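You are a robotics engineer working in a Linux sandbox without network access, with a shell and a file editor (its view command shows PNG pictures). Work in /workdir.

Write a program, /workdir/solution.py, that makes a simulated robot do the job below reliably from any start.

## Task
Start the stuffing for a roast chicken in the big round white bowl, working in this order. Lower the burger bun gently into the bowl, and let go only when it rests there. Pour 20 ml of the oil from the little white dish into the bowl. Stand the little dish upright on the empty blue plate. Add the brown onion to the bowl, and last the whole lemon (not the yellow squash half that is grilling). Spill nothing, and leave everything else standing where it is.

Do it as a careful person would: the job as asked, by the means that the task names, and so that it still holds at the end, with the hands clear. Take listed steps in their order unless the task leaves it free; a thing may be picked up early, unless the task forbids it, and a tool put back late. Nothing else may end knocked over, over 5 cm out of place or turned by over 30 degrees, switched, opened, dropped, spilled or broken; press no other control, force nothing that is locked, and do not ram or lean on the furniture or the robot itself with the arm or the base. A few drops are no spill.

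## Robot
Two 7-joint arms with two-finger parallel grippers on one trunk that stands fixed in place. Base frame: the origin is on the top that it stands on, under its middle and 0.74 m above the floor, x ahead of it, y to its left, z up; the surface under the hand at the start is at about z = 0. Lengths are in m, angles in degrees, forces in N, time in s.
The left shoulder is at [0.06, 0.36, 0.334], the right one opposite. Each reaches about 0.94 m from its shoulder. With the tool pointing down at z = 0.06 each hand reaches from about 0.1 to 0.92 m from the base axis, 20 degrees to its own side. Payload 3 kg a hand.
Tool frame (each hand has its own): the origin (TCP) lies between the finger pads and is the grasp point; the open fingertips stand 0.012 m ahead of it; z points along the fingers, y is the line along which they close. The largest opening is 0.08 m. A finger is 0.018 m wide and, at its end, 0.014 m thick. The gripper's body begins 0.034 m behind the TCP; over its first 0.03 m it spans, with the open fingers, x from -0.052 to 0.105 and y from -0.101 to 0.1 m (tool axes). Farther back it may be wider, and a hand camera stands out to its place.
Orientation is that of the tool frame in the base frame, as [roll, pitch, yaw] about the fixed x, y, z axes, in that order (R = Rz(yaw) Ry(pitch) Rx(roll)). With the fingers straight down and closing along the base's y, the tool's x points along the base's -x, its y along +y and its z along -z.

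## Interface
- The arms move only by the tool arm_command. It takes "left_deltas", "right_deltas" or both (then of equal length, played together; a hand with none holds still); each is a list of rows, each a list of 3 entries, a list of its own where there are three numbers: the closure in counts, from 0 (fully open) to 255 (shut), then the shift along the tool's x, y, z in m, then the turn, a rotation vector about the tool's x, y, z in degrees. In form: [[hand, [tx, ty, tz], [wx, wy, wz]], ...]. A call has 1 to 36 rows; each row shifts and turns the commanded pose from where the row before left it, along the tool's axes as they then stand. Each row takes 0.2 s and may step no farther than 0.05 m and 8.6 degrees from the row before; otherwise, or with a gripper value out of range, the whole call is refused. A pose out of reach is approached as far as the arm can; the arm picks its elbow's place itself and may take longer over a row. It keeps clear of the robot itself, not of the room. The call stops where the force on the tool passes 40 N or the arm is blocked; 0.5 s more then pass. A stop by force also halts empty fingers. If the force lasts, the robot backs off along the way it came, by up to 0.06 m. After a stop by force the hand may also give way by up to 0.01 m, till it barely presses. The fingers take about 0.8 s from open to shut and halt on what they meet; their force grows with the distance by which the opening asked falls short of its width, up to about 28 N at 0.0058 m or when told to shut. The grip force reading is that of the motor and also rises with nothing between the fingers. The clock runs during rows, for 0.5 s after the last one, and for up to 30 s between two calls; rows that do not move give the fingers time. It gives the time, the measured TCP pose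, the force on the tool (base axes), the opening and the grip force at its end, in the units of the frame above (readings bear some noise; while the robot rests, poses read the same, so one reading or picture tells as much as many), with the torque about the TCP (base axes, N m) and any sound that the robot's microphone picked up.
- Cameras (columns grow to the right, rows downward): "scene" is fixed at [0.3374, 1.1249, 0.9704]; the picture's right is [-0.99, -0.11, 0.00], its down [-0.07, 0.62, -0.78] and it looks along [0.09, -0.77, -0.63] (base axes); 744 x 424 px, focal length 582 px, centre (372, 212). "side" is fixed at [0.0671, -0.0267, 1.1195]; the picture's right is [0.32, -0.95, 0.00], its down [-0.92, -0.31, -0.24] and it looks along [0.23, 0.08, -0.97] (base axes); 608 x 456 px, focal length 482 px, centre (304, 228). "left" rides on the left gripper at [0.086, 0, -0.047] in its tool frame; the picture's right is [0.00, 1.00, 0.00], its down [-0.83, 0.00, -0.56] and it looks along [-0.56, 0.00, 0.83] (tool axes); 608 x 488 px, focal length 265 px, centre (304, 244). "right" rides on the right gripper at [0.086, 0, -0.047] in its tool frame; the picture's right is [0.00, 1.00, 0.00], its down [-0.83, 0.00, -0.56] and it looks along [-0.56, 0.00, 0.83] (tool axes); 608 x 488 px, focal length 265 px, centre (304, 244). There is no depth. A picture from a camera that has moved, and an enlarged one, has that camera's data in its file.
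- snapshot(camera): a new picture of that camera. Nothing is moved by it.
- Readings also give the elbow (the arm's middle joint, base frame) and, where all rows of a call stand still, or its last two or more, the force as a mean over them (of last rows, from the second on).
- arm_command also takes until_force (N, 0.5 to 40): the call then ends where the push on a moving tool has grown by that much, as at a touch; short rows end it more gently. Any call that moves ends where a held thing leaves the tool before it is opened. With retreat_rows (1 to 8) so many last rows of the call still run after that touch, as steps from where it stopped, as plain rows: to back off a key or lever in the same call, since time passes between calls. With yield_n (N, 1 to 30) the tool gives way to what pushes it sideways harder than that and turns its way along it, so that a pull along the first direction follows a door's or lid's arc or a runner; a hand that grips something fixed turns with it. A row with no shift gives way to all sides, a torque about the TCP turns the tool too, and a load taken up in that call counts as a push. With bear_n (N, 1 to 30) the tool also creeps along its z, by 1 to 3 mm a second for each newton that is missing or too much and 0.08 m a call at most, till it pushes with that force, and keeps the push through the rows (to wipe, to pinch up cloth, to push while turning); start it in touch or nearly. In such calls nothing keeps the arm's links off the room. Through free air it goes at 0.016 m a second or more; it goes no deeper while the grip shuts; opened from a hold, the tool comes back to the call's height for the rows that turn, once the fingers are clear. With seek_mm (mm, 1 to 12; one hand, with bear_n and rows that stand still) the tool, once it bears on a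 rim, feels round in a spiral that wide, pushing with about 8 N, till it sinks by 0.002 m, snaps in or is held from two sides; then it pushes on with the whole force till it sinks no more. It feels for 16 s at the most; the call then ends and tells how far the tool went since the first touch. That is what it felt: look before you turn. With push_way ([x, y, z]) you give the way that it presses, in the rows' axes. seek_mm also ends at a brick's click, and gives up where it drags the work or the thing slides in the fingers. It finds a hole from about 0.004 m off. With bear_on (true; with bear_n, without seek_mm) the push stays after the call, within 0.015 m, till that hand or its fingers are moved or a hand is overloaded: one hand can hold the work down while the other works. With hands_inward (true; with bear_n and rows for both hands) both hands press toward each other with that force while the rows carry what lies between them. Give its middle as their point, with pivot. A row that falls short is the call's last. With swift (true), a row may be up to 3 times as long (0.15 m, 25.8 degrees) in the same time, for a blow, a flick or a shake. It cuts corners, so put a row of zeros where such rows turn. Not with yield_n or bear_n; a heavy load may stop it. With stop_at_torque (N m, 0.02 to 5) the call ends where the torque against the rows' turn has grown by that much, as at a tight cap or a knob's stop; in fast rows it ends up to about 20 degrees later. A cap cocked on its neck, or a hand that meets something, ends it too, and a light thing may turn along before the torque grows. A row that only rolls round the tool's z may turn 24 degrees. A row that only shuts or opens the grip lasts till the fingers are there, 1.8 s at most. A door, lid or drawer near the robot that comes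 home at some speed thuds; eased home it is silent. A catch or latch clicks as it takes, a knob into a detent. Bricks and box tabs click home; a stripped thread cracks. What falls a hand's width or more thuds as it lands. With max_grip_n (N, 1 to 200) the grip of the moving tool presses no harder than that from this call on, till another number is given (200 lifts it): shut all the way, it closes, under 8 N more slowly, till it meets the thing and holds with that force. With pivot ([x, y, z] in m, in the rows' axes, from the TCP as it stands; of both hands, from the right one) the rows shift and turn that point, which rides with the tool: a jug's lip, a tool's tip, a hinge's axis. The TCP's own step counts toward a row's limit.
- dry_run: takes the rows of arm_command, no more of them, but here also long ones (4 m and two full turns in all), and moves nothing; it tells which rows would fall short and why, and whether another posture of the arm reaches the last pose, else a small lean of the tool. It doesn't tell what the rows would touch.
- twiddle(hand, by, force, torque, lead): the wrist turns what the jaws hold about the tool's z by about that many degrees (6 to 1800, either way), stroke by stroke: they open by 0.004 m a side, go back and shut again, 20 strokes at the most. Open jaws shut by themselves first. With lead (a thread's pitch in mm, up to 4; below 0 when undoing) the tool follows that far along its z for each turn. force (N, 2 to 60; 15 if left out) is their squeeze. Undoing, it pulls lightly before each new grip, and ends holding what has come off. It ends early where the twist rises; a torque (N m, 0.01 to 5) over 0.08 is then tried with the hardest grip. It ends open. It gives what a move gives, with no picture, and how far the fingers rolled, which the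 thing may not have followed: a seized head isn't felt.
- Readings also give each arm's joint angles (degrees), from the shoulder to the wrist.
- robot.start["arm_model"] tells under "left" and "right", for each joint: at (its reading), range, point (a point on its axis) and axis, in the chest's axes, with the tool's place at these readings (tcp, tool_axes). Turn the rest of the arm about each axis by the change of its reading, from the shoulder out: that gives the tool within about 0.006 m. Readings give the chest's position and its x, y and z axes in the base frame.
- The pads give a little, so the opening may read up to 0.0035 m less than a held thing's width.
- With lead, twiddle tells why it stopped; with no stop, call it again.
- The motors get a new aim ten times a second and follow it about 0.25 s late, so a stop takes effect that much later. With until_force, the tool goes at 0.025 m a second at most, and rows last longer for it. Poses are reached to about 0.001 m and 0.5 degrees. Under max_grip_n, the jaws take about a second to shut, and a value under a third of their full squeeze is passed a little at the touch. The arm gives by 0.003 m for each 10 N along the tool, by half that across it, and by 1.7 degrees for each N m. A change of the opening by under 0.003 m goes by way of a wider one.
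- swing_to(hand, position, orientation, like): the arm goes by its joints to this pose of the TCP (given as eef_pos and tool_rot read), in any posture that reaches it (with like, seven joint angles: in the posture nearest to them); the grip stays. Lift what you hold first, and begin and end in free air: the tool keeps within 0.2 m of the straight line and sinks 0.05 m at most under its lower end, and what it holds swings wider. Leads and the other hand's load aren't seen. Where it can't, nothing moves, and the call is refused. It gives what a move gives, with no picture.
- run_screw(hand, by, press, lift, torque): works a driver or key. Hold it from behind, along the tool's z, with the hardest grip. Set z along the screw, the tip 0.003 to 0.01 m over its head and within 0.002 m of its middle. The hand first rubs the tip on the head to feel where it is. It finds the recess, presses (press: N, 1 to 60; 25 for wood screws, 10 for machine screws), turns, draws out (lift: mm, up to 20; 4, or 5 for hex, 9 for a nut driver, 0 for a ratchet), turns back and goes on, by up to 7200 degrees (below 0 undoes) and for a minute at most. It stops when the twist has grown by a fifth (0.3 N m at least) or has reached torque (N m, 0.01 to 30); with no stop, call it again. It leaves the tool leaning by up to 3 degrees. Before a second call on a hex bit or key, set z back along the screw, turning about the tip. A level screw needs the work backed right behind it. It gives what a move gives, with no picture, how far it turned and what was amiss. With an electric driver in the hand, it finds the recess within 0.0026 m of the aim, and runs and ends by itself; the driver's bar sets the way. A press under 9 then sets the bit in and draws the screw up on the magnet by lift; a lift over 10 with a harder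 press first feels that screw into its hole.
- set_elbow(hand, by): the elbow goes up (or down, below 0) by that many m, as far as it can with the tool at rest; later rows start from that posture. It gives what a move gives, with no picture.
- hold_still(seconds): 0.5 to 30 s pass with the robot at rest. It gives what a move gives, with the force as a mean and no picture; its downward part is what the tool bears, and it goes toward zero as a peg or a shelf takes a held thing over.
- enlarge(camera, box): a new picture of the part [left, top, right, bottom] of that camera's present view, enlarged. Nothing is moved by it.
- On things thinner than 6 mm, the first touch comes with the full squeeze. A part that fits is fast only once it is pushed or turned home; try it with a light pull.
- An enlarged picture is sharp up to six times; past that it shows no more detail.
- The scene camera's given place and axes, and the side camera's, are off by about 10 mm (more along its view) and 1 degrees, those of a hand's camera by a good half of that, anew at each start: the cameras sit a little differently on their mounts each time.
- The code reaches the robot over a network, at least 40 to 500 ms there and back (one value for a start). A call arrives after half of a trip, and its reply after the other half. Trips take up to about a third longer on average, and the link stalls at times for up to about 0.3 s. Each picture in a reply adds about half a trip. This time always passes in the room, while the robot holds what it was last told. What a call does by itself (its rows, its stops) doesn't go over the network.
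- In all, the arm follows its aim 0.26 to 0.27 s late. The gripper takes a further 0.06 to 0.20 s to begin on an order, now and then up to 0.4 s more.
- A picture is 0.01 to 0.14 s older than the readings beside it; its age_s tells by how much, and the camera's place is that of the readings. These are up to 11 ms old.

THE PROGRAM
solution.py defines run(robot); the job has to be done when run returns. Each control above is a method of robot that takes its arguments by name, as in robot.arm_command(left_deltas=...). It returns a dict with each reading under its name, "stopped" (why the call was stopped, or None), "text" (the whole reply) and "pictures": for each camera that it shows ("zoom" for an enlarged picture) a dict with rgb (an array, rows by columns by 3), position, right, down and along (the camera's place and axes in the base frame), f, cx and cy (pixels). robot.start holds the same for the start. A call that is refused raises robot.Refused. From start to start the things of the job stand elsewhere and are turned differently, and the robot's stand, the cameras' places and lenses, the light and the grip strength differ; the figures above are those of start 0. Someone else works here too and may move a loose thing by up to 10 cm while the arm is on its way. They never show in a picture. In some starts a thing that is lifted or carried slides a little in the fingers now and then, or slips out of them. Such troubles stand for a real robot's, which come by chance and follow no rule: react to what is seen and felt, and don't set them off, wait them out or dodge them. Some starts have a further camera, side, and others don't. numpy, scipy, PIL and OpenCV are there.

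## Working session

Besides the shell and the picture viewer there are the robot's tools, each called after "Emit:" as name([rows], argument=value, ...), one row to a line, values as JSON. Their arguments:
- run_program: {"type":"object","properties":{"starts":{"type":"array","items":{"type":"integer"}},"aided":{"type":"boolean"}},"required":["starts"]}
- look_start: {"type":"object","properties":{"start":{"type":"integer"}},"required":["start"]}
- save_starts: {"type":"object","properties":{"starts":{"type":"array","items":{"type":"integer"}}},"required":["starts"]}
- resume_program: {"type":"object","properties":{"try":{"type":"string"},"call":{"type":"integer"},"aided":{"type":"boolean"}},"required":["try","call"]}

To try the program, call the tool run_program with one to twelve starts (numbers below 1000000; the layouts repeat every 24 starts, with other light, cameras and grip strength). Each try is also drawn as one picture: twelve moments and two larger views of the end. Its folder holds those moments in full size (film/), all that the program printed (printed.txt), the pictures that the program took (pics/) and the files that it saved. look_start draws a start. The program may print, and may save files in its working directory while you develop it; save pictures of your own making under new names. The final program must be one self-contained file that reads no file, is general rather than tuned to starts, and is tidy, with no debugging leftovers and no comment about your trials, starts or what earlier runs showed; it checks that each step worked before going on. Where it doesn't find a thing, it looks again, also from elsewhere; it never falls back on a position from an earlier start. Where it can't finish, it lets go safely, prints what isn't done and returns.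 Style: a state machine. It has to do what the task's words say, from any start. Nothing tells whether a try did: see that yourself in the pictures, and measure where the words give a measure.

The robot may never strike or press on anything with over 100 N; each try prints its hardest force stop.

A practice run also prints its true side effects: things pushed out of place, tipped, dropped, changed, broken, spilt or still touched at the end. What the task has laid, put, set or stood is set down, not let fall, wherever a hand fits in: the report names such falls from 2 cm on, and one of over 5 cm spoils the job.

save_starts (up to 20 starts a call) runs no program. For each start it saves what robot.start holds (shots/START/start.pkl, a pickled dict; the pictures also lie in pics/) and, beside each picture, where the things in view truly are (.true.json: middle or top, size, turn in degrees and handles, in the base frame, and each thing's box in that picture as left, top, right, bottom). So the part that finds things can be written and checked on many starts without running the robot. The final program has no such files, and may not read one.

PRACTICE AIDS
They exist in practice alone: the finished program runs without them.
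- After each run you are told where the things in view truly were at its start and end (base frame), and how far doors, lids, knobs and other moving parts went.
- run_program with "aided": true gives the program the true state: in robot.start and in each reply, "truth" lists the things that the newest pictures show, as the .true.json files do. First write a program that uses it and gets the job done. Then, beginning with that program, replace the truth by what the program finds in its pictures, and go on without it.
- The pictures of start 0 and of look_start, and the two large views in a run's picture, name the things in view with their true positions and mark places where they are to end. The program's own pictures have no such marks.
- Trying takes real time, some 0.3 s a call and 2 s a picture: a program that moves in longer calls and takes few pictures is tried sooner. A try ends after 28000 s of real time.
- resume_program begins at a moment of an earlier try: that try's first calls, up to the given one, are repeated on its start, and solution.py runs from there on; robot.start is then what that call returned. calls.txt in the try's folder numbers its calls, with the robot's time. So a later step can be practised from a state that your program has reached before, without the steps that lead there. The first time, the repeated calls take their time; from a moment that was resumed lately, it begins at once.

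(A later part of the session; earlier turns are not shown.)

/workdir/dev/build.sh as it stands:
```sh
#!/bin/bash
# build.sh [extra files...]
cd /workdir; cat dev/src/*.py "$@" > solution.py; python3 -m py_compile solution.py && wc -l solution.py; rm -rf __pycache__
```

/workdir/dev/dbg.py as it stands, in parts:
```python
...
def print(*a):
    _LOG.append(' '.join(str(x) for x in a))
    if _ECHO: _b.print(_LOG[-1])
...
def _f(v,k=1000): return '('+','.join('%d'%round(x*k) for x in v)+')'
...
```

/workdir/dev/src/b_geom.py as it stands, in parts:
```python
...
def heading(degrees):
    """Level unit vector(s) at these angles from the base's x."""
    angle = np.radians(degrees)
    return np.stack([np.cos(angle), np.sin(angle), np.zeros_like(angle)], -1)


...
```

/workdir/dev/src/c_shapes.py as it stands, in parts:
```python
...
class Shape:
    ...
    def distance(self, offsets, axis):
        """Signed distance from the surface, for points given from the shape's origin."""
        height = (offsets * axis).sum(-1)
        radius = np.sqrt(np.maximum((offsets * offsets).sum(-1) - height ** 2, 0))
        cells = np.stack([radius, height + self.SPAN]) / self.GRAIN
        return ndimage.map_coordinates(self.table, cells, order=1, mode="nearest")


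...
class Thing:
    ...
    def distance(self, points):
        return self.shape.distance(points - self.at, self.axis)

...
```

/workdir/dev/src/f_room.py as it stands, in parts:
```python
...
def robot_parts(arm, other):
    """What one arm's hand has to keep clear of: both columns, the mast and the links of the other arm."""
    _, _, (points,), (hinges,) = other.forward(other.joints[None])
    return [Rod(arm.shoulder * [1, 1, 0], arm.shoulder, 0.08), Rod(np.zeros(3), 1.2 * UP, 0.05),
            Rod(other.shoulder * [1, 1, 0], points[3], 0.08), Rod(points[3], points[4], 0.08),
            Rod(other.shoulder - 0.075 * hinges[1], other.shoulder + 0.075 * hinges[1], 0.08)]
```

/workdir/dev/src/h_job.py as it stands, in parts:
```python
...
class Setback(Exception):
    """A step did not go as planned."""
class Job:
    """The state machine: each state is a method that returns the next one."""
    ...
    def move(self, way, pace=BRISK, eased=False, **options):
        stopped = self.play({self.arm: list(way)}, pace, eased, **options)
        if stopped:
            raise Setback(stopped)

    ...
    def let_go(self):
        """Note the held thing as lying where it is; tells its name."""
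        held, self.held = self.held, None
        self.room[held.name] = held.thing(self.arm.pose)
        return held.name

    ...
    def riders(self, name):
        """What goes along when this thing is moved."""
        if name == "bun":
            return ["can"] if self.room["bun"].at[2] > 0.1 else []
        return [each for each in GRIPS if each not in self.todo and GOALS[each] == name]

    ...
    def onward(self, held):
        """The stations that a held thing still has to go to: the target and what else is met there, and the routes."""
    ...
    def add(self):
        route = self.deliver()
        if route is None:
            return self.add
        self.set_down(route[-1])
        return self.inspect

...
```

```bash
cd /workdir; grep -n "==\|Setback\|setback\|oil\|watch\|dish" runs/037_start225/log.txt | cut -c1-200 | head -120
```

```text
1:== survey #0 t=0 todo=['bun']
9:== pick #19 t=24 todo=['bun']
26:== lay_bun #34 t=62 todo=['bun']
49:== inspect #49 t=102 todo=['bun']
52:== pick #51 t=104 todo=['oil']
57:   oil None keep None
58:   oil None keep None
59:   look dish #56 at(452,-92,0) q1.00 err(-1,0,0) 
63:   oil 35.6 keep None
64:   oil 31.6 keep None
65:   look dish #60 at(452,-92,0) q1.00 err(-1,0,0) 
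68:   oil 35.6 keep None
69:   oil 33.0 keep None
70:   look dish #63 at(453,-92,0) q0.97 err(0,0,0) 
76:      truth dish (453,-92,15)->(443,-75,15)  inhand(1,-1,83)
77:pick: the dish is not between the fingers
78:== recover #68 t=136 todo=['oil']
86:== survey #75 t=155 todo=['oil']
94:== pick #94 t=178 todo=['oil']
98:   oil None keep 14.3
99:   oil None keep 14.3
100:   look dish #98 at(442,-75,0) q1.00 err(-1,0,0) 
104:   oil 28.0 keep 14.3
105:   oil 29.4 keep 14.3
106:   look dish #102 at(443,-74,0) q0.88 err(0,1,0) 
109:   oil 28.4 keep 14.3
110:   oil 28.7 keep 14.3
111:   look dish #105 at(443,-74,0) q0.83 err(0,1,0) 
117:      truth dish (443,-75,15)->(441,-75,95)  inhand(0,-34,25)
118:   watch #111 true(1,-35,25) tilt 0 held(-1,-35,25) tilt 0.4
119:== pour #111 t=218 todo=['oil']
122:      truth dish (441,-75,95)->(656,-130,170) tilt 1 inhand(0,-33,30)
124:   watch #115 true(1,-34,30) tilt 1 held(-1,-35,30) tilt 1.2
127:      truth dish (656,-130,170)->(658,-127,89) tilt 1 inhand(0,-34,30)
129:   watch #118 true(0,-34,30) tilt 1 held(0,-34,29) tilt 1.3
132:      truth dish (658,-127,89)->(654,-128,101) tilt 17 inhand(0,-33,30)
134:      truth dish (654,-128,101)->(656,-128,110) tilt 33 inhand(0,-34,30)
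135:   watch #121 true(1,-34,30) tilt 33 held(0,-34,30) tilt 33.5
137:      truth dish (656,-128,110)->(657,-128,113) tilt 37 inhand(0,-34,30)
140:      truth dish (657,-128,113)->(658,-126,94)  inhand(0,-34,30)
142:   watch #126 true(0,-34,30) tilt 0 held(0,-34,29) tilt 0.2
143:   oil None keep 8.5
144:== stand_dish #126 t=259 todo=['dish']
147:      truth dish (658,-126,94)->(625,207,134) tilt 22 inhand(0,-22,47)
149:   watch #130 true(0,-22,46) tilt 22 held(0,-34,29) tilt 0.2
152:      truth dish (625,207,134)->(624,210,54) tilt 23 inhand(0,-22,47)
154:   watch #133 true(0,-22,48) tilt 23 held(0,-34,29) tilt 0.1
157:      truth dish (624,210,54)->(633,210,23) tilt 4 inhand(0,-32,38)
162:== inspect #138 t=282 todo=['dish']
164:   oil 7.6 keep 8.5
165:   oil 7.6 keep 8.5
166:   look dish #140 at(632,206,14) q1.00 err(-2,-4,0) 
167:== pick #140 t=283 todo=['onion']
185:== add #156 t=319 todo=['onion']
207:== inspect #170 t=355 todo=['onion']
210:== pick #172 t=356 todo=['lemon']
228:== add #188 t=393 todo=['lemon']
247:== inspect #201 t=416 todo=['lemon']
250:== finish #203 t=418 todo=[]
```

```bash
cd /workdir; cat dev/slides.py; cat dev/dbg.py; sed -n 66,165p runs/037_start225/log.txt | cut -c1-220
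```

```text
import re,sys
for d in sys.argv[1:]:
    L=open(d+'/log.txt').read().split('\n'); i=[k for k,l in enumerate(L) if 'watch' in l]
    if not i: continue
    out=[]
    for l in L[i[0]-4:i[-1]+1]:
        m=re.search(r'gap ([\d.]+)/',l)
        if m and (not out or out[-1]!=m.group(1)): out.append(m.group(1))
        m=re.search(r'watch #\d+ true\(.*?,(\d+)\)',l)
        if m: out.append('[%s]'%m.group(1))
    print(d[5:],' '.join(out))


# ================= practice-only logging layer
import builtins as _b, traceback as _tb, os as _os
_LOG=[]
def print(*a):
    _LOG.append(' '.join(str(x) for x in a))
    if _ECHO: _b.print(_LOG[-1])
_ECHO=False
_TN={'burger bun':'bun','onion':'onion','lemon':'lemon','white vegetable bowl':'bowl','white oil dish':'dish','blue meat plate':'plate'}
def _f(v,k=1000): return '('+','.join('%d'%round(x*k) for x in v)+')'
class _Spy:
    def __init__(s,robot): s.r=robot; s.start=robot.start; s.Refused=robot.Refused; s.T={}; s.t=0; s.n=0; s.raw={}; s.see(robot.start,True); s.last=robot.start
    def see(s,r,quiet=False):
        for t in r.get('truth',[]):
            if t['name'] not in _TN and t['name'] not in ('drink can','olive oil bottle','pepper mill','salt shaker','barbecue sauce bottle','dial'): continue
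            k=_TN.get(t['name'],t['name']); c=np.array(t['centre']); s.raw[k]=t
            if k in s.T and length(c-s.T[k])>0.0025 and not quiet:
                own=_JOB.held is not None and _JOB.held.name==k; e=''
                if own:
                    p=_JOB.arm; q=copy.copy(p); q.read(s.last); e='inhand'+_f((c-q.pose[:3])@axes(q.pose))
                print(f"      {'truth' if own else 'TRUTH'} {k} {_f(s.T[k])}->{_f(c)}", 'tilt %s'%t['tilt'] if t.get('tilt') else '',e)
            if k not in s.T or length(c-s.T[k])>0.0025: s.T[k]=c
    def __getattr__(s,name):
        def call(**kw):
            if s.n>420 or (s.t>1100 and s.n>150): raise RuntimeError('practice cap')
            r=getattr(s.r,name)(**kw); s.n+=1; s.t=r.get('t',s.t)
            if 'left_eef_pos' in r: s.last=r
            if name=='dry_run':
                if 'every row is in reach' not in r['text']: print('   DRY:',r['text'][:260].replace('\n',' '))
            elif name in('arm_command','hold_still','swing_to') and _JOB.arm is not None:
                h=kw.get('hand') or ([k.split('_')[0] for k in kw if k.endswith('deltas')]+[_JOB.arm.name])[0]
                x={k:v for k,v in r.items() if 'sound' in k or 'heard' in k}
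                print(f"    #{s.n} {s.t:.0f}s {name[:4]} {h[0]} {_f(r[h+'_eef_pos'])} gap {r[h+'_finger_gap']*1000:.1f}/{r.get(h+'_gripper_force')} F{r.get(h+'_mean force',r[h+'_wrist_force'])} J{_f(r[h+'_joint angles'],1)}",('STOP '+r['stopped'][:170]) if r.get('stopped') else '',('SOUND '+str(x)) if x else '')
            s.see(r)
            return r
        return call
def _wrap(name):
    f=getattr(Job,name)
    def g(self,*a,**k):
        print(f'== {name} #{_SPY.n} t={_SPY.t:.0f} todo={self.todo[:1]}'); return f(self,*a,**k)
    g.__name__=name; setattr(Job,name,g)
for _n in ('survey','put_back','pick','lay_bun','pour','stand_dish','add','finish','recover','give_up','check','seek','inspect','review','top_up'):
    if hasattr(Job,_n): _wrap(_n)
_look=Job.look
def _look2(self,name,*a,**k):
    m=_look(self,name,*a,**k); th=self.room[name]; t=_SPY.raw.get(name); e=''
    if m is None: print(f'   look {name} #{_SPY.n} NOT SEEN'); return m
    if t:
        c=np.array(t['centre']); d=th.at-c
        if name in RIMS: d[2]=0
        if name=='onion': d[2]+=.013
        e='err'+_f(d)
    print(f'   look {name} #{_SPY.n} at{_f(th.at)} q{th.quality:.2f} {e}','MOVED'+_f(m) if length(m)>=MOVED else ''); return m
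Job.look=_look2
_reach=Job.reachable
def _reach2(self,routes,cost):
    r=_reach(self,routes,cost); k=np.argmin(np.abs(routes[:,-1,:3]-r[-1,:3]).sum(1)+np.abs(wrap(routes[:,-1,3:]-r[-1,3:])).sum(1))
    print(f'   plan {self.arm.name} best {cost.min():.2f} took {cost[k]:.2f} end {_f(r[-1,:3])} {_f(r[-1,3:],1)}'); return r
Job.reachable=_reach2
MOST_STATES=40
_watch=Held.watch
_oil=oil_in
def oil_in(view,dish):
    o=_oil(view,dish); print('   oil',o if o is None else round(o,1),'keep',_JOB.oil_to_keep and round(_JOB.oil_to_keep,1)); return o
def _watch2(self,view):
    _watch(self,view)
    if self.name=='dish':
        t=_SPY.raw.get('dish'); tr=(np.array(t['centre'])-view.tcp)@view.tool if t else np.zeros(3)
        print(f'   watch #{_SPY.n} true{_f(tr)} tilt {t and t.get("tilt")} held{_f(self.offset+.015*self.axis)} tilt {np.degrees(np.arccos((view.tool@self.axis)[2])):.1f}')
        _CASES.append(dict(n=_SPY.n,eye=dict(view.eye.__dict__),gap=view.gap,tcp=view.tcp,gripped=self.gripped,true=tr,tilt=t and t.get('tilt',0),poured=_JOB.oil_to_keep is not None,hand=_JOB.arm.name))
_CASES=[]
Held.watch=_watch2
def run(robot):
    global _SPY,_JOB
    _SPY=_Spy(robot); _JOB=Job(_SPY)
    try: _JOB.run()
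    except Exception: print('CRASH',_tb.format_exc())
    _b.print(_LOG[-1][-300:],'setbacks',sum(l.startswith('== recover') for l in _LOG))
    import pickle; pickle.dump(_CASES,open('cases.pkl','wb'))
    open('log.txt','w').write('\n'.join(_LOG)+'\n')
    #61 123s arm_ r (427,-48,62) gap 19.9/0.1 F[-0.9, -0.3, 0.0] J(29,22,12,135,-40,33,46)  
    #62 124s hold r (427,-48,62) gap 19.9/0.1 F[-0.12, 0.05, 0.12] J(29,22,12,135,-39,33,46)  
   oil 35.6 keep None
   oil 33.0 keep None
   look dish #63 at(453,-92,0) q0.97 err(0,0,0) 
    #64 127s arm_ r (433,-56,29) gap 19.9/0.1 F[0.0, -0.5, 0.7] J(30,27,9,134,-44,29,49)  
    #65 129s arm_ r (433,-56,29) gap 6.2/0.1 F[-0.01, 0.06, 0.43] J(30,27,9,134,-44,29,49)  
    #66 131s arm_ r (433,-56,30) gap 3.2/9.9 F[0.11, -0.52, 0.29] J(30,27,9,134,-44,29,50)  
    #67 133s hold r (433,-56,30) gap 3.2/10.0 F[-0.37, -0.11, 0.44] J(30,27,9,134,-44,29,50)  
    #68 136s arm_ r (432,-54,94) gap 0.0/14.0 F[0.3, 0.2, -0.5] J(28,17,14,136,-35,36,42) STOP stopped in row 12 (right hand): the held thing left the tool; the commanded pose is now the measured one 
      truth dish (453,-92,15)->(443,-75,15)  inhand(1,-1,83)
pick: the dish is not between the fingers
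== recover #68 t=136 todo=['oil']
    #69 137s hold r (432,-54,94) gap 0.0/14.1 F[0.05, 0.06, 0.04] J(28,17,14,136,-35,36,42)  
    #70 138s arm_ r (432,-54,94) gap 20.0/0.1 F[-0.12, 0.03, 0.03] J(28,17,14,136,-35,36,42)  
    #71 142s arm_ r (427,-45,192) gap 20.0/0.0 F[-0.6, 0.3, -0.6] J(27,4,18,136,-23,47,32)  
    #72 144s arm_ r (428,-49,461) gap 20.0/0.2 F[0.2, 0.7, -0.1] J(26,-15,13,116,3,79,8)  
    #73 148s swin r (445,-630,500) gap 20.0/0.1 F[0.9, -0.5, 0.0] J(-36,-15,-1,110,5,87,-112)  
    #74 152s swin l (620,210,460) gap 45.8/0.0 F[-0.6, 0.1, 0.8] J(12,20,4,71,-1,110,1)  
    #75 155s swin r (412,-286,460) gap 20.0/0.0 F[0.4, 0.1, -0.7] J(11,-16,1,114,0,111,0)  
== survey #75 t=155 todo=['oil']
    #76 157s arm_ l (620,210,460) gap 79.6/0.2 F[0.4, -0.8, 0.4] J(12,20,4,71,-1,110,1)  
    #77 158s arm_ l (648,202,460) gap 79.6/0.0 F[-0.1, 0.0, 0.3] J(14,33,5,50,-7,120,-11)  
    #80 161s arm_ l (470,-49,462) gap 79.6/0.2 F[0.8, -0.5, 0.5] J(37,29,16,57,-12,124,-8)  
    #83 165s arm_ l (415,155,458) gap 79.6/0.1 F[-0.4, -0.5, -0.5] J(23,-5,10,104,-5,114,-10)  
    #86 168s arm_ l (468,396,459) gap 79.6/0.0 F[0.1, -0.6, -0.2] J(6,-5,-7,103,-6,115,-9)  
    #89 175s arm_ l (709,360,479) gap 79.6/0.0 F[0.4, -0.4, 0.1] J(12,15,-14,79,3,83,-179)  
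    #92 178s arm_ l (667,37,460) gap 79.6/0.1 F[-0.8, -0.1, -0.7] J(28,23,0,70,-1,84,-162)  
== pick #94 t=178 todo=['oil']
    #95 188s swin l (502,521,500) gap 79.6/0.1 F[0.1, 0.0, -0.1] J(-19,-15,-3,110,4,86,-107)  
    #96 193s swin r (442,-74,460) gap 79.8/0.0 F[-0.2, -0.2, 0.1] J(14,-2,22,99,0,102,0)  
    #97 194s hold r (442,-74,460) gap 79.8/0.1 F[0.23, -0.43, 0.02] J(14,-2,22,99,0,102,0)  
   oil None keep 14.3
   oil None keep 14.3
   look dish #98 at(442,-75,0) q1.00 err(-1,0,0) 
   plan right best 0.47 took 0.47 end (404,-89,29) (110,0,-16)
    #100 200s arm_ r (374,-98,135) gap 20.9/0.1 F[-0.4, 0.2, 0.1] J(11,-2,23,161,-36,6,-40)  
    #101 201s hold r (374,-98,135) gap 20.9/0.0 F[0.01, -0.25, 0.04] J(11,-2,23,162,-36,6,-40)  
   oil 28.0 keep 14.3
   oil 29.4 keep 14.3
   look dish #102 at(443,-74,0) q0.88 err(0,1,0) 
    #103 204s arm_ r (396,-92,63) gap 20.9/0.0 F[-0.1, -0.4, -0.1] J(16,18,12,146,-88,5,3)  
    #104 205s hold r (396,-92,64) gap 20.9/0.1 F[0.05, 0.02, 0.39] J(16,18,12,146,-87,5,3)  
   oil 28.4 keep 14.3
   oil 28.7 keep 14.3
   look dish #105 at(443,-74,0) q0.83 err(0,1,0) 
    #106 208s arm_ r (404,-88,29) gap 20.9/0.1 F[-0.3, 0.0, 1.0] J(14,26,13,140,-102,7,17)  
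    #107 210s arm_ r (404,-88,29) gap 5.6/0.1 F[0.15, 0.07, 0.18] J(15,26,13,140,-102,7,17)  
    #108 212s arm_ r (404,-88,29) gap 3.1/10.0 F[0.12, 0.08, 0.45] J(15,26,13,140,-102,7,16)  
    #109 214s hold r (404,-88,29) gap 3.1/9.7 F[-0.02, 0.25, 0.18] J(15,26,13,140,-102,7,16)  
    #110 218s arm_ r (404,-88,109) gap 3.1/9.2 F[0.0, 0.4, -0.5] J(9,9,21,152,-61,7,-21)  
      truth dish (443,-75,15)->(441,-75,95)  inhand(0,-34,25)
   watch #111 true(1,-35,25) tilt 0 held(-1,-35,25) tilt 0.4
== pour #111 t=218 todo=['oil']
   plan right best 0.01 took 0.01 end (634,-136,150) (110,0,22)
    #113 224s arm_ r (618,-144,190) gap 2.8/8.6 F[0.2, 0.3, -0.8] J(2,15,18,128,-13,22,-79)  
      truth dish (441,-75,95)->(656,-130,170) tilt 1 inhand(0,-33,30)
    #114 226s hold r (618,-144,190) gap 2.8/8.6 F[0.23, -0.15, -1.15] J(2,15,18,128,-13,22,-79)  
   watch #115 true(1,-34,30) tilt 1 held(-1,-35,30) tilt 1.2
   look bowl #115 at(666,-127,0) q0.89 err(-1,0,0) 
    #116 228s arm_ r (619,-141,109) gap 2.8/8.9 F[-0.3, -0.3, -1.0] J(7,26,12,127,-21,13,-72)  
      truth dish (656,-130,170)->(658,-127,89) tilt 1 inhand(0,-34,30)
    #117 230s hold r (619,-141,109) gap 2.8/8.7 F[-0.03, 0.05, -1.13] J(7,26,12,127,-21,13,-72)  
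   watch #118 true(0,-34,30) tilt 1 held(0,-34,29) tilt 1.3
   look bowl #118 at(666,-127,0) q0.83 err(-1,0,0) 
    #119 233s arm_ r (623,-139,131) gap 2.8/9.0 F[0.4, 0.1, -0.7] J(4,27,18,116,-14,39,-80)  
      truth dish (658,-127,89)->(654,-128,101) tilt 17 inhand(0,-33,30)
    #120 237s arm_ r (633,-136,148) gap 2.8/8.6 F[-0.2, 0.2, -1.7] J(5,34,19,98,-11,66,-82)  
      truth dish (654,-128,101)->(656,-128,110) tilt 33 inhand(0,-34,30)
   watch #121 true(1,-34,30) tilt 33 held(0,-34,30) tilt 33.5
    #122 239s arm_ r (636,-135,152) gap 2.8/8.8 F[-0.4, 0.0, -0.4] J(6,37,18,92,-10,73,-82)  
      truth dish (656,-128,110)->(657,-128,113) tilt 37 inhand(0,-34,30)
    #123 253s hold r (636,-135,152) gap 2.8/8.4 F[-0.07, -0.11, -0.93] J(6,37,18,92,-10,73,-82)  
    #124 256s arm_ r (619,-140,113) gap 2.8/8.6 F[-0.6, -0.2, -0.4] J(7,25,12,127,-22,12,-72)  
      truth dish (657,-128,113)->(658,-126,94)  inhand(0,-34,30)
    #125 259s hold r (619,-140,113) gap 2.8/8.8 F[0.13, 0.07, -0.98] J(7,25,12,127,-22,12,-72)  
   watch #126 true(0,-34,30) tilt 0 held(0,-34,29) tilt 0.2
   oil None keep 8.5
== stand_dish #126 t=259 todo=['dish']
   plan right best 0.02 took 0.02 end (592,196,39) (110,0,-17)
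    #128 267s arm_ r (592,195,173) gap 3.1/8.2 F[-1.1, 0.6, -1.2] J(35,44,16,83,-28,42,-46)  
      truth dish (658,-126,94)->(625,207,134) tilt 22 inhand(0,-22,47)
    #129 268s hold r (592,195,172) gap 3.1/9.0 F[0.06, 0.15, -1.05] J(35,44,16,83,-28,42,-46)  
   watch #130 true(0,-22,46) tilt 22 held(0,-34,29) tilt 0.2
   look plate #130 at(630,210,0) q0.86 err(0,0,0) 
    #131 271s arm_ r (591,198,93) gap 3.1/9.6 F[1.0, 0.3, -0.4] J(37,52,13,81,-30,36,-43)  
      truth dish (625,207,134)->(624,210,54) tilt 23 inhand(0,-22,47)
    #132 272s hold r (591,198,93) gap 3.1/8.7 F[-0.04, 0.01, -0.69] J(37,52,13,81,-30,36,-43)  
   watch #133 true(0,-22,48) tilt 23 held(0,-34,29) tilt 0.1
   look plate #133 at(631,211,0) q0.78 err(1,1,0) 
    #134 275s arm_ r (594,196,50) gap 2.7/7.2 F[-0.6, 0.3, -1.0] J(37,56,12,79,-32,33,-42)  
      truth dish (624,210,54)->(633,210,23) tilt 4 inhand(0,-32,38)
    #135 277s arm_ r (594,196,46) gap 2.5/7.9 F[0.6, -0.3, 0.4] J(37,57,12,79,-32,33,-42) STOP stopped in row 6 (right hand): the force on the tool changed by as much as was asked; the commanded pose now lies on the row'
    #136 278s arm_ r (593,195,46) gap 18.6/0.0 F[0.09, 0.04, -0.02] J(37,57,12,79,-32,33,-42)  
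    #137 280s arm_ r (582,192,85) gap 18.6/0.0 F[0.7, -0.8, 0.5] J(37,51,13,84,-31,35,-42)  
    #138 282s arm_ r (582,191,174) gap 18.6/0.2 F[0.3, 0.5, -0.1] J(35,42,16,86,-28,41,-45)  
== inspect #138 t=282 todo=['dish']
    #139 283s hold r (582,190,174) gap 18.6/0.1 F[-0.07, 0.09, -0.03] J(35,42,16,86,-28,41,-45)  
   oil 7.6 keep 8.5
   oil 7.6 keep 8.5
```

```bash
cd /workdir; cat dev/exp_dish7.py; for s in 19 22 100; do echo; tail -25 runs/036_start$s/log.txt | cut -c1-200 | tail -8; cat runs/036_start$s/printed.txt | cut -c1-600 | head -30; done; python3 dev/slides.py runs/032_* runs/035_* runs/034_*
```

```text
CONF={'now':(.0178,8,16,.0376)}
LIMIT=420
def run(robot):
    global _SPY,_JOB
    _SPY=_Spy(robot); _JOB=J=Job(_SPY); J.survey(); J.todo.remove('bun')
    arm=J.arm=J.arms[1]; J.stand_aside(J.arms[0]); J.swing(arm,arm.over(J.room['dish'].at))
    route=J.reachable(*J.grip_costs(arm,'dish')); side=np.sign(route[-1,5]); toward0=route[-1,3]+90*side
    def state():
        t=_SPY.raw['dish']; c=np.array(t['centre']); return ((c-arm.pose[:3])@axes(arm.pose))[2]*1e3,t.get('tilt',0) or 0,c
    home=state()[2]*[1,1,0]; first=True; rng=np.random.default_rng(int(home[0]*1e3)); out={k:[] for k in CONF}
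    for grip in range(80):
        T=_SPY.last['t']; _SPY.n=0; key=list(CONF)[grip%len(CONF)]; z,force,lean,r=CONF[key]
        if T>LIMIT: break
        toward=toward0+rng.uniform(-20,20); c=state()[2]*[1,1,0]
        if state()[1]>10 or length(c-home)>.08: break
        pose=lambda c: arm.unwound(backed(leaning(c+z*UP-r*heading(toward),toward,lean,side),.012))
        g=pose(c); arm.opening=.02
        if first: J.travel(backed(g,.04)); first=False
        J.play({arm:[backed(g,.025),g]},(.012,7))
        arm.opening=.005; J.play({arm:[]},max_grip_n=8)
        arm.opening=0; J.play({arm:[]},max_grip_n=force); f=J.rest(.5); g0=arm.gap; Z=[state()[0]]
        if g0<.0065:
            J.play({arm:[shifted(g,.06*UP)]},SLOW); Z.append(state()[0])
            for k in range(2):
                if arm.gap>.001:
                    J.play({arm:[shifted(g,.09*UP+.02*heading(toward)),shifted(g,.04*UP-.02*heading(toward)),shifted(g,.06*UP)]},STEADY,True); Z.append(state()[0])
            a=state()
            if arm.gap>.001: J.play({arm:[shifted(pose(home),(.06-a[2][2]+.0165)*UP)]},(.012,3),True); Z.append(state()[0])
            out[key].append('.' if max(Z)-Z[0]<1.8 else '[%d g%.1f %s]'%(grip,g0*1e3,'>'.join('%.0f'%x for x in Z)))
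        else: out[key].append('W')
        arm.opening=.02; J.play({arm:[]}); J.play({arm:[backed(arm.aim,.025)]},(.014,3))
    for k,v in out.items(): _b.print(k,len(v),''.join(v))
    open('log.txt','w').write('\n'.join(_LOG)+'\n')

      TRUTH dish (439,-302,15)->(438,-303,74)  
    #6 423s arm_ r (453,-265,89) gap 4.4/8.0 F[0.5, -0.9, -1.2] J(-7,11,22,147,-29,36,63)  
    #7 427s arm_ r (453,-265,88) gap 4.4/7.6 F[0.7, -0.5, -1.8] J(-10,11,25,147,-30,36,63)  
    #8 430s arm_ r (452,-267,33) gap 4.4/7.4 F[0.6, 0.1, -1.3] J(-6,21,19,145,-41,31,72)  
      TRUTH dish (438,-303,74)->(437,-304,18)  
    #9 431s arm_ r (452,-267,33) gap 20.3/0.0 F[-0.07, 0.07, -0.1] J(-6,21,19,145,-41,31,72)  
      TRUTH dish (437,-304,18)->(437,-303,15)  
    #10 432s arm_ r (454,-261,56) gap 20.3/0.0 F[-0.5, 0.3, 0.7] J(-7,17,21,145,-36,34,69)  
now 17 .................

    #5 417s arm_ r (266,-601,89) gap 3.0/8.7 F[-0.4, -0.1, -0.8] J(-102,2,52,160,-3,35,92)  
      TRUTH dish (238,-572,16)->(240,-571,75) tilt 1 
    #6 421s arm_ r (266,-602,90) gap 3.0/9.2 F[0.4, 0.1, -1.2] J(-106,2,55,160,-3,35,92)  
    #7 426s arm_ r (266,-602,89) gap 3.0/8.7 F[0.3, 0.3, -1.6] J(-114,2,64,160,-5,35,93)  
    #8 428s arm_ r (264,-601,32) gap 3.0/10.1 F[0.2, -0.3, -1.5] J(-100,19,42,157,-33,29,113)  
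      TRUTH dish (240,-571,75)->(238,-571,17) tilt 1 
    #9 429s arm_ r (264,-601,32) gap 19.7/0.0 F[-0.04, -0.01, -0.54] J(-99,19,41,157,-33,29,113)  
    #10 430s arm_ r (269,-606,56) gap 19.7/0.1 F[0.0, -0.9, 1.2] J(-100,13,46,158,-22,31,105)  
now 19 ...W...............

    #5 417s arm_ r (419,-205,89) gap 3.2/7.1 F[0.4, 0.0, -1.0] J(5,7,11,156,-72,11,15)  
      TRUTH dish (460,-217,15)->(457,-218,74) tilt 1 
    #6 422s arm_ r (418,-206,88) gap 3.2/7.2 F[-0.7, 0.2, -1.3] J(5,7,11,156,-73,11,15)  
    #7 426s arm_ r (419,-205,89) gap 3.2/7.4 F[-0.3, 0.5, -0.7] J(4,7,11,156,-72,11,14)  
    #8 429s arm_ r (419,-206,31) gap 3.2/7.3 F[-1.4, -0.2, -0.6] J(7,20,8,148,-98,11,39)  
      TRUTH dish (457,-218,74)->(456,-218,16) tilt 1 
    #9 430s arm_ r (419,-206,31) gap 20.3/0.0 F[-0.03, -0.14, -0.32] J(7,20,8,148,-98,11,39)  
    #10 431s arm_ r (413,-204,55) gap 20.3/0.0 F[-0.8, -0.6, 0.4] J(7,14,9,152,-89,11,31)  
now 16 ................
032_start17 4.7 [25] 4.7 [25] 4.7 [25] 4.7 [25] 4.4 [29] 4.4 [29]
032_start18 4.5 [25] 4.5 [25] 4.5 [25] 4.5 [25] 4.5 [24] 4.5 [25]
032_start19 3.8 [26] 4.0 [25] 4.0 [25] 4.0 [25] 4.0 [25] 4.0 [25]
032_start20 4.7 [25] 4.7 [25] 4.7 [25] 4.7 [25] 4.7 [25] 4.7 [25]
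032_start21 4.6 [25] 3.7 [26] 3.7 [26] 3.7 [27] 3.7 [27] 3.7 [27]
032_start22 4.1 [25] 4.1 [25] 4.1 [25] 4.1 3.8 [25] 3.8 [25] 3.8 [25]
032_start23 3.3 [26] 3.2 [25] 3.2 [25] 3.2 3.1 [25] 3.1 [25] 3.1 [25]
035_start100 5.1 4.1 [0] 4.1 [0] 4.1 [0] 4.1 [0] 4.1 4.0 4.1 [0] 4.1 [0] 4.1 [0]
035_start125 6.3 4.3 4.4 4.3 [0] 4.4 [0] 4.4 [0] 4.4 [0] 4.3 [0] 4.3 [0] 4.3 [0]
035_start150 6.1 4.5 [0] 4.6 4.5 [0] 4.6 4.5 [0] 4.5 [0] 4.5 [0] 4.5 [0] 4.5 [0]
035_start175 5.0 4.4 [0] 4.4 [0] 4.4 [0] 4.4 [0] 4.4 [0] 4.4 [0] 4.4 [0]
035_start200 6.6 3.0 [0] 3.0 [0] 3.0 [0] 3.0 [0] 3.0 [0] 2.6 [0] 2.6 [0]
035_start225 4.7 3.6 [0] 3.0 [0] 3.0 [0] 3.0 [0] 3.2 [0] 3.0 [0]
035_start250 5.7 3.7 [0] 3.7 [0] 3.7 [0] 3.7 [0] 3.7 [0] 2.7 [0] 2.7 [0]
035_start275 7.4 4.2 4.6 [0] 4.6 [0] 4.6 [0] 4.6 [0] 4.3 4.6 [0] 3.8 [0] 3.8 [0]
034_start17 4.6 [25] 3.1 [31] 3.1 [30] 3.1 [30]
034_start18 3.4 3.9 [26] 3.3 [29] 3.3 [29] 3.3 [29]
034_start19 5.0 5.1 [25] 5.1 [25] 5.1 [25] 5.1 5.0 5.1 5.0 [25]
034_start20 4.3 [25] 4.0 [24] 4.0 [24] 4.0 [25]
034_start22 4.1 [25] 4.1 [25] 4.1 [25] 4.1 [25]
034_start23 4.6 [25] 4.7 [24] 4.7 [25] 4.6 [25]
```

```bash
cd /workdir; cat > dev/exp_faults.py <<'EOF'

# ---- practice-only fault injection: wrong beliefs (as if a thing had been moved) and one drop of the dish over the plate
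_rng=None; _done=set()
def _misplace(J,name,key):
    global _rng
    if key in _done: return
    _done.add(key)
    if _rng is None: _rng=np.random.default_rng(int(J.robot.start['left_eef_pos'][0]*1e4))
    th=J.room[name]; best=[]
    others=[o for n,o in J.room.items() if n not in (name,'table',*J.riders(name))]+J.robot_parts[J.arm.name]
    for k in range(12):
        d=_rng.uniform(.04,.1)*heading(_rng.uniform(0,360))
        p=np.r_[th.at[:2]+d[:2],.03]
        best.append((min(min(float(o.distance(p[None])[0]) for o in others)-th.shape.radius,.03),k,d))
    d=max(best,key=lambda b:b[:2])[2]
    for n in [name]+J.riders(name): J.room[n].at+=d
    print('   FAKE',name,_f(d))
_gc=Job.grip_costs
def _gc2(self,arm,name):
    if arm is self.arm and arm in self.arms: _misplace(self,name,name)
    return _gc(self,arm,name)
Job.grip_costs=_gc2
_dl=Job.deliver
def _dl2(self):
    target=next(self.onward(self.held))[0][0]
    _misplace(self,target,self.todo[0]+'>')
    return _dl(self)
Job.deliver=_dl2
_sd=Job.set_down
def _sd2(self,pose):
    if self.held.name=='dish' and self.todo[0]=='dish' and 'drop' not in _done:
        _done.add('drop'); self.arm.opening=.02; self.move([]); 
        self.let_go(); self.dish_fell=True; raise Setback('FAKE drop')
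    return _sd(self,pose)
Job.set_down=_sd2
MOST_STATES=60
EOF
sed -i 's/if s.n>420 or (s.t>1100 and s.n>150)/if s.n>600 or (s.t>1400 and s.n>150)/' dev/dbg.py
dev/build.sh dev/dbg.py dev/exp_faults.py
```

```text
1475 solution.py
```

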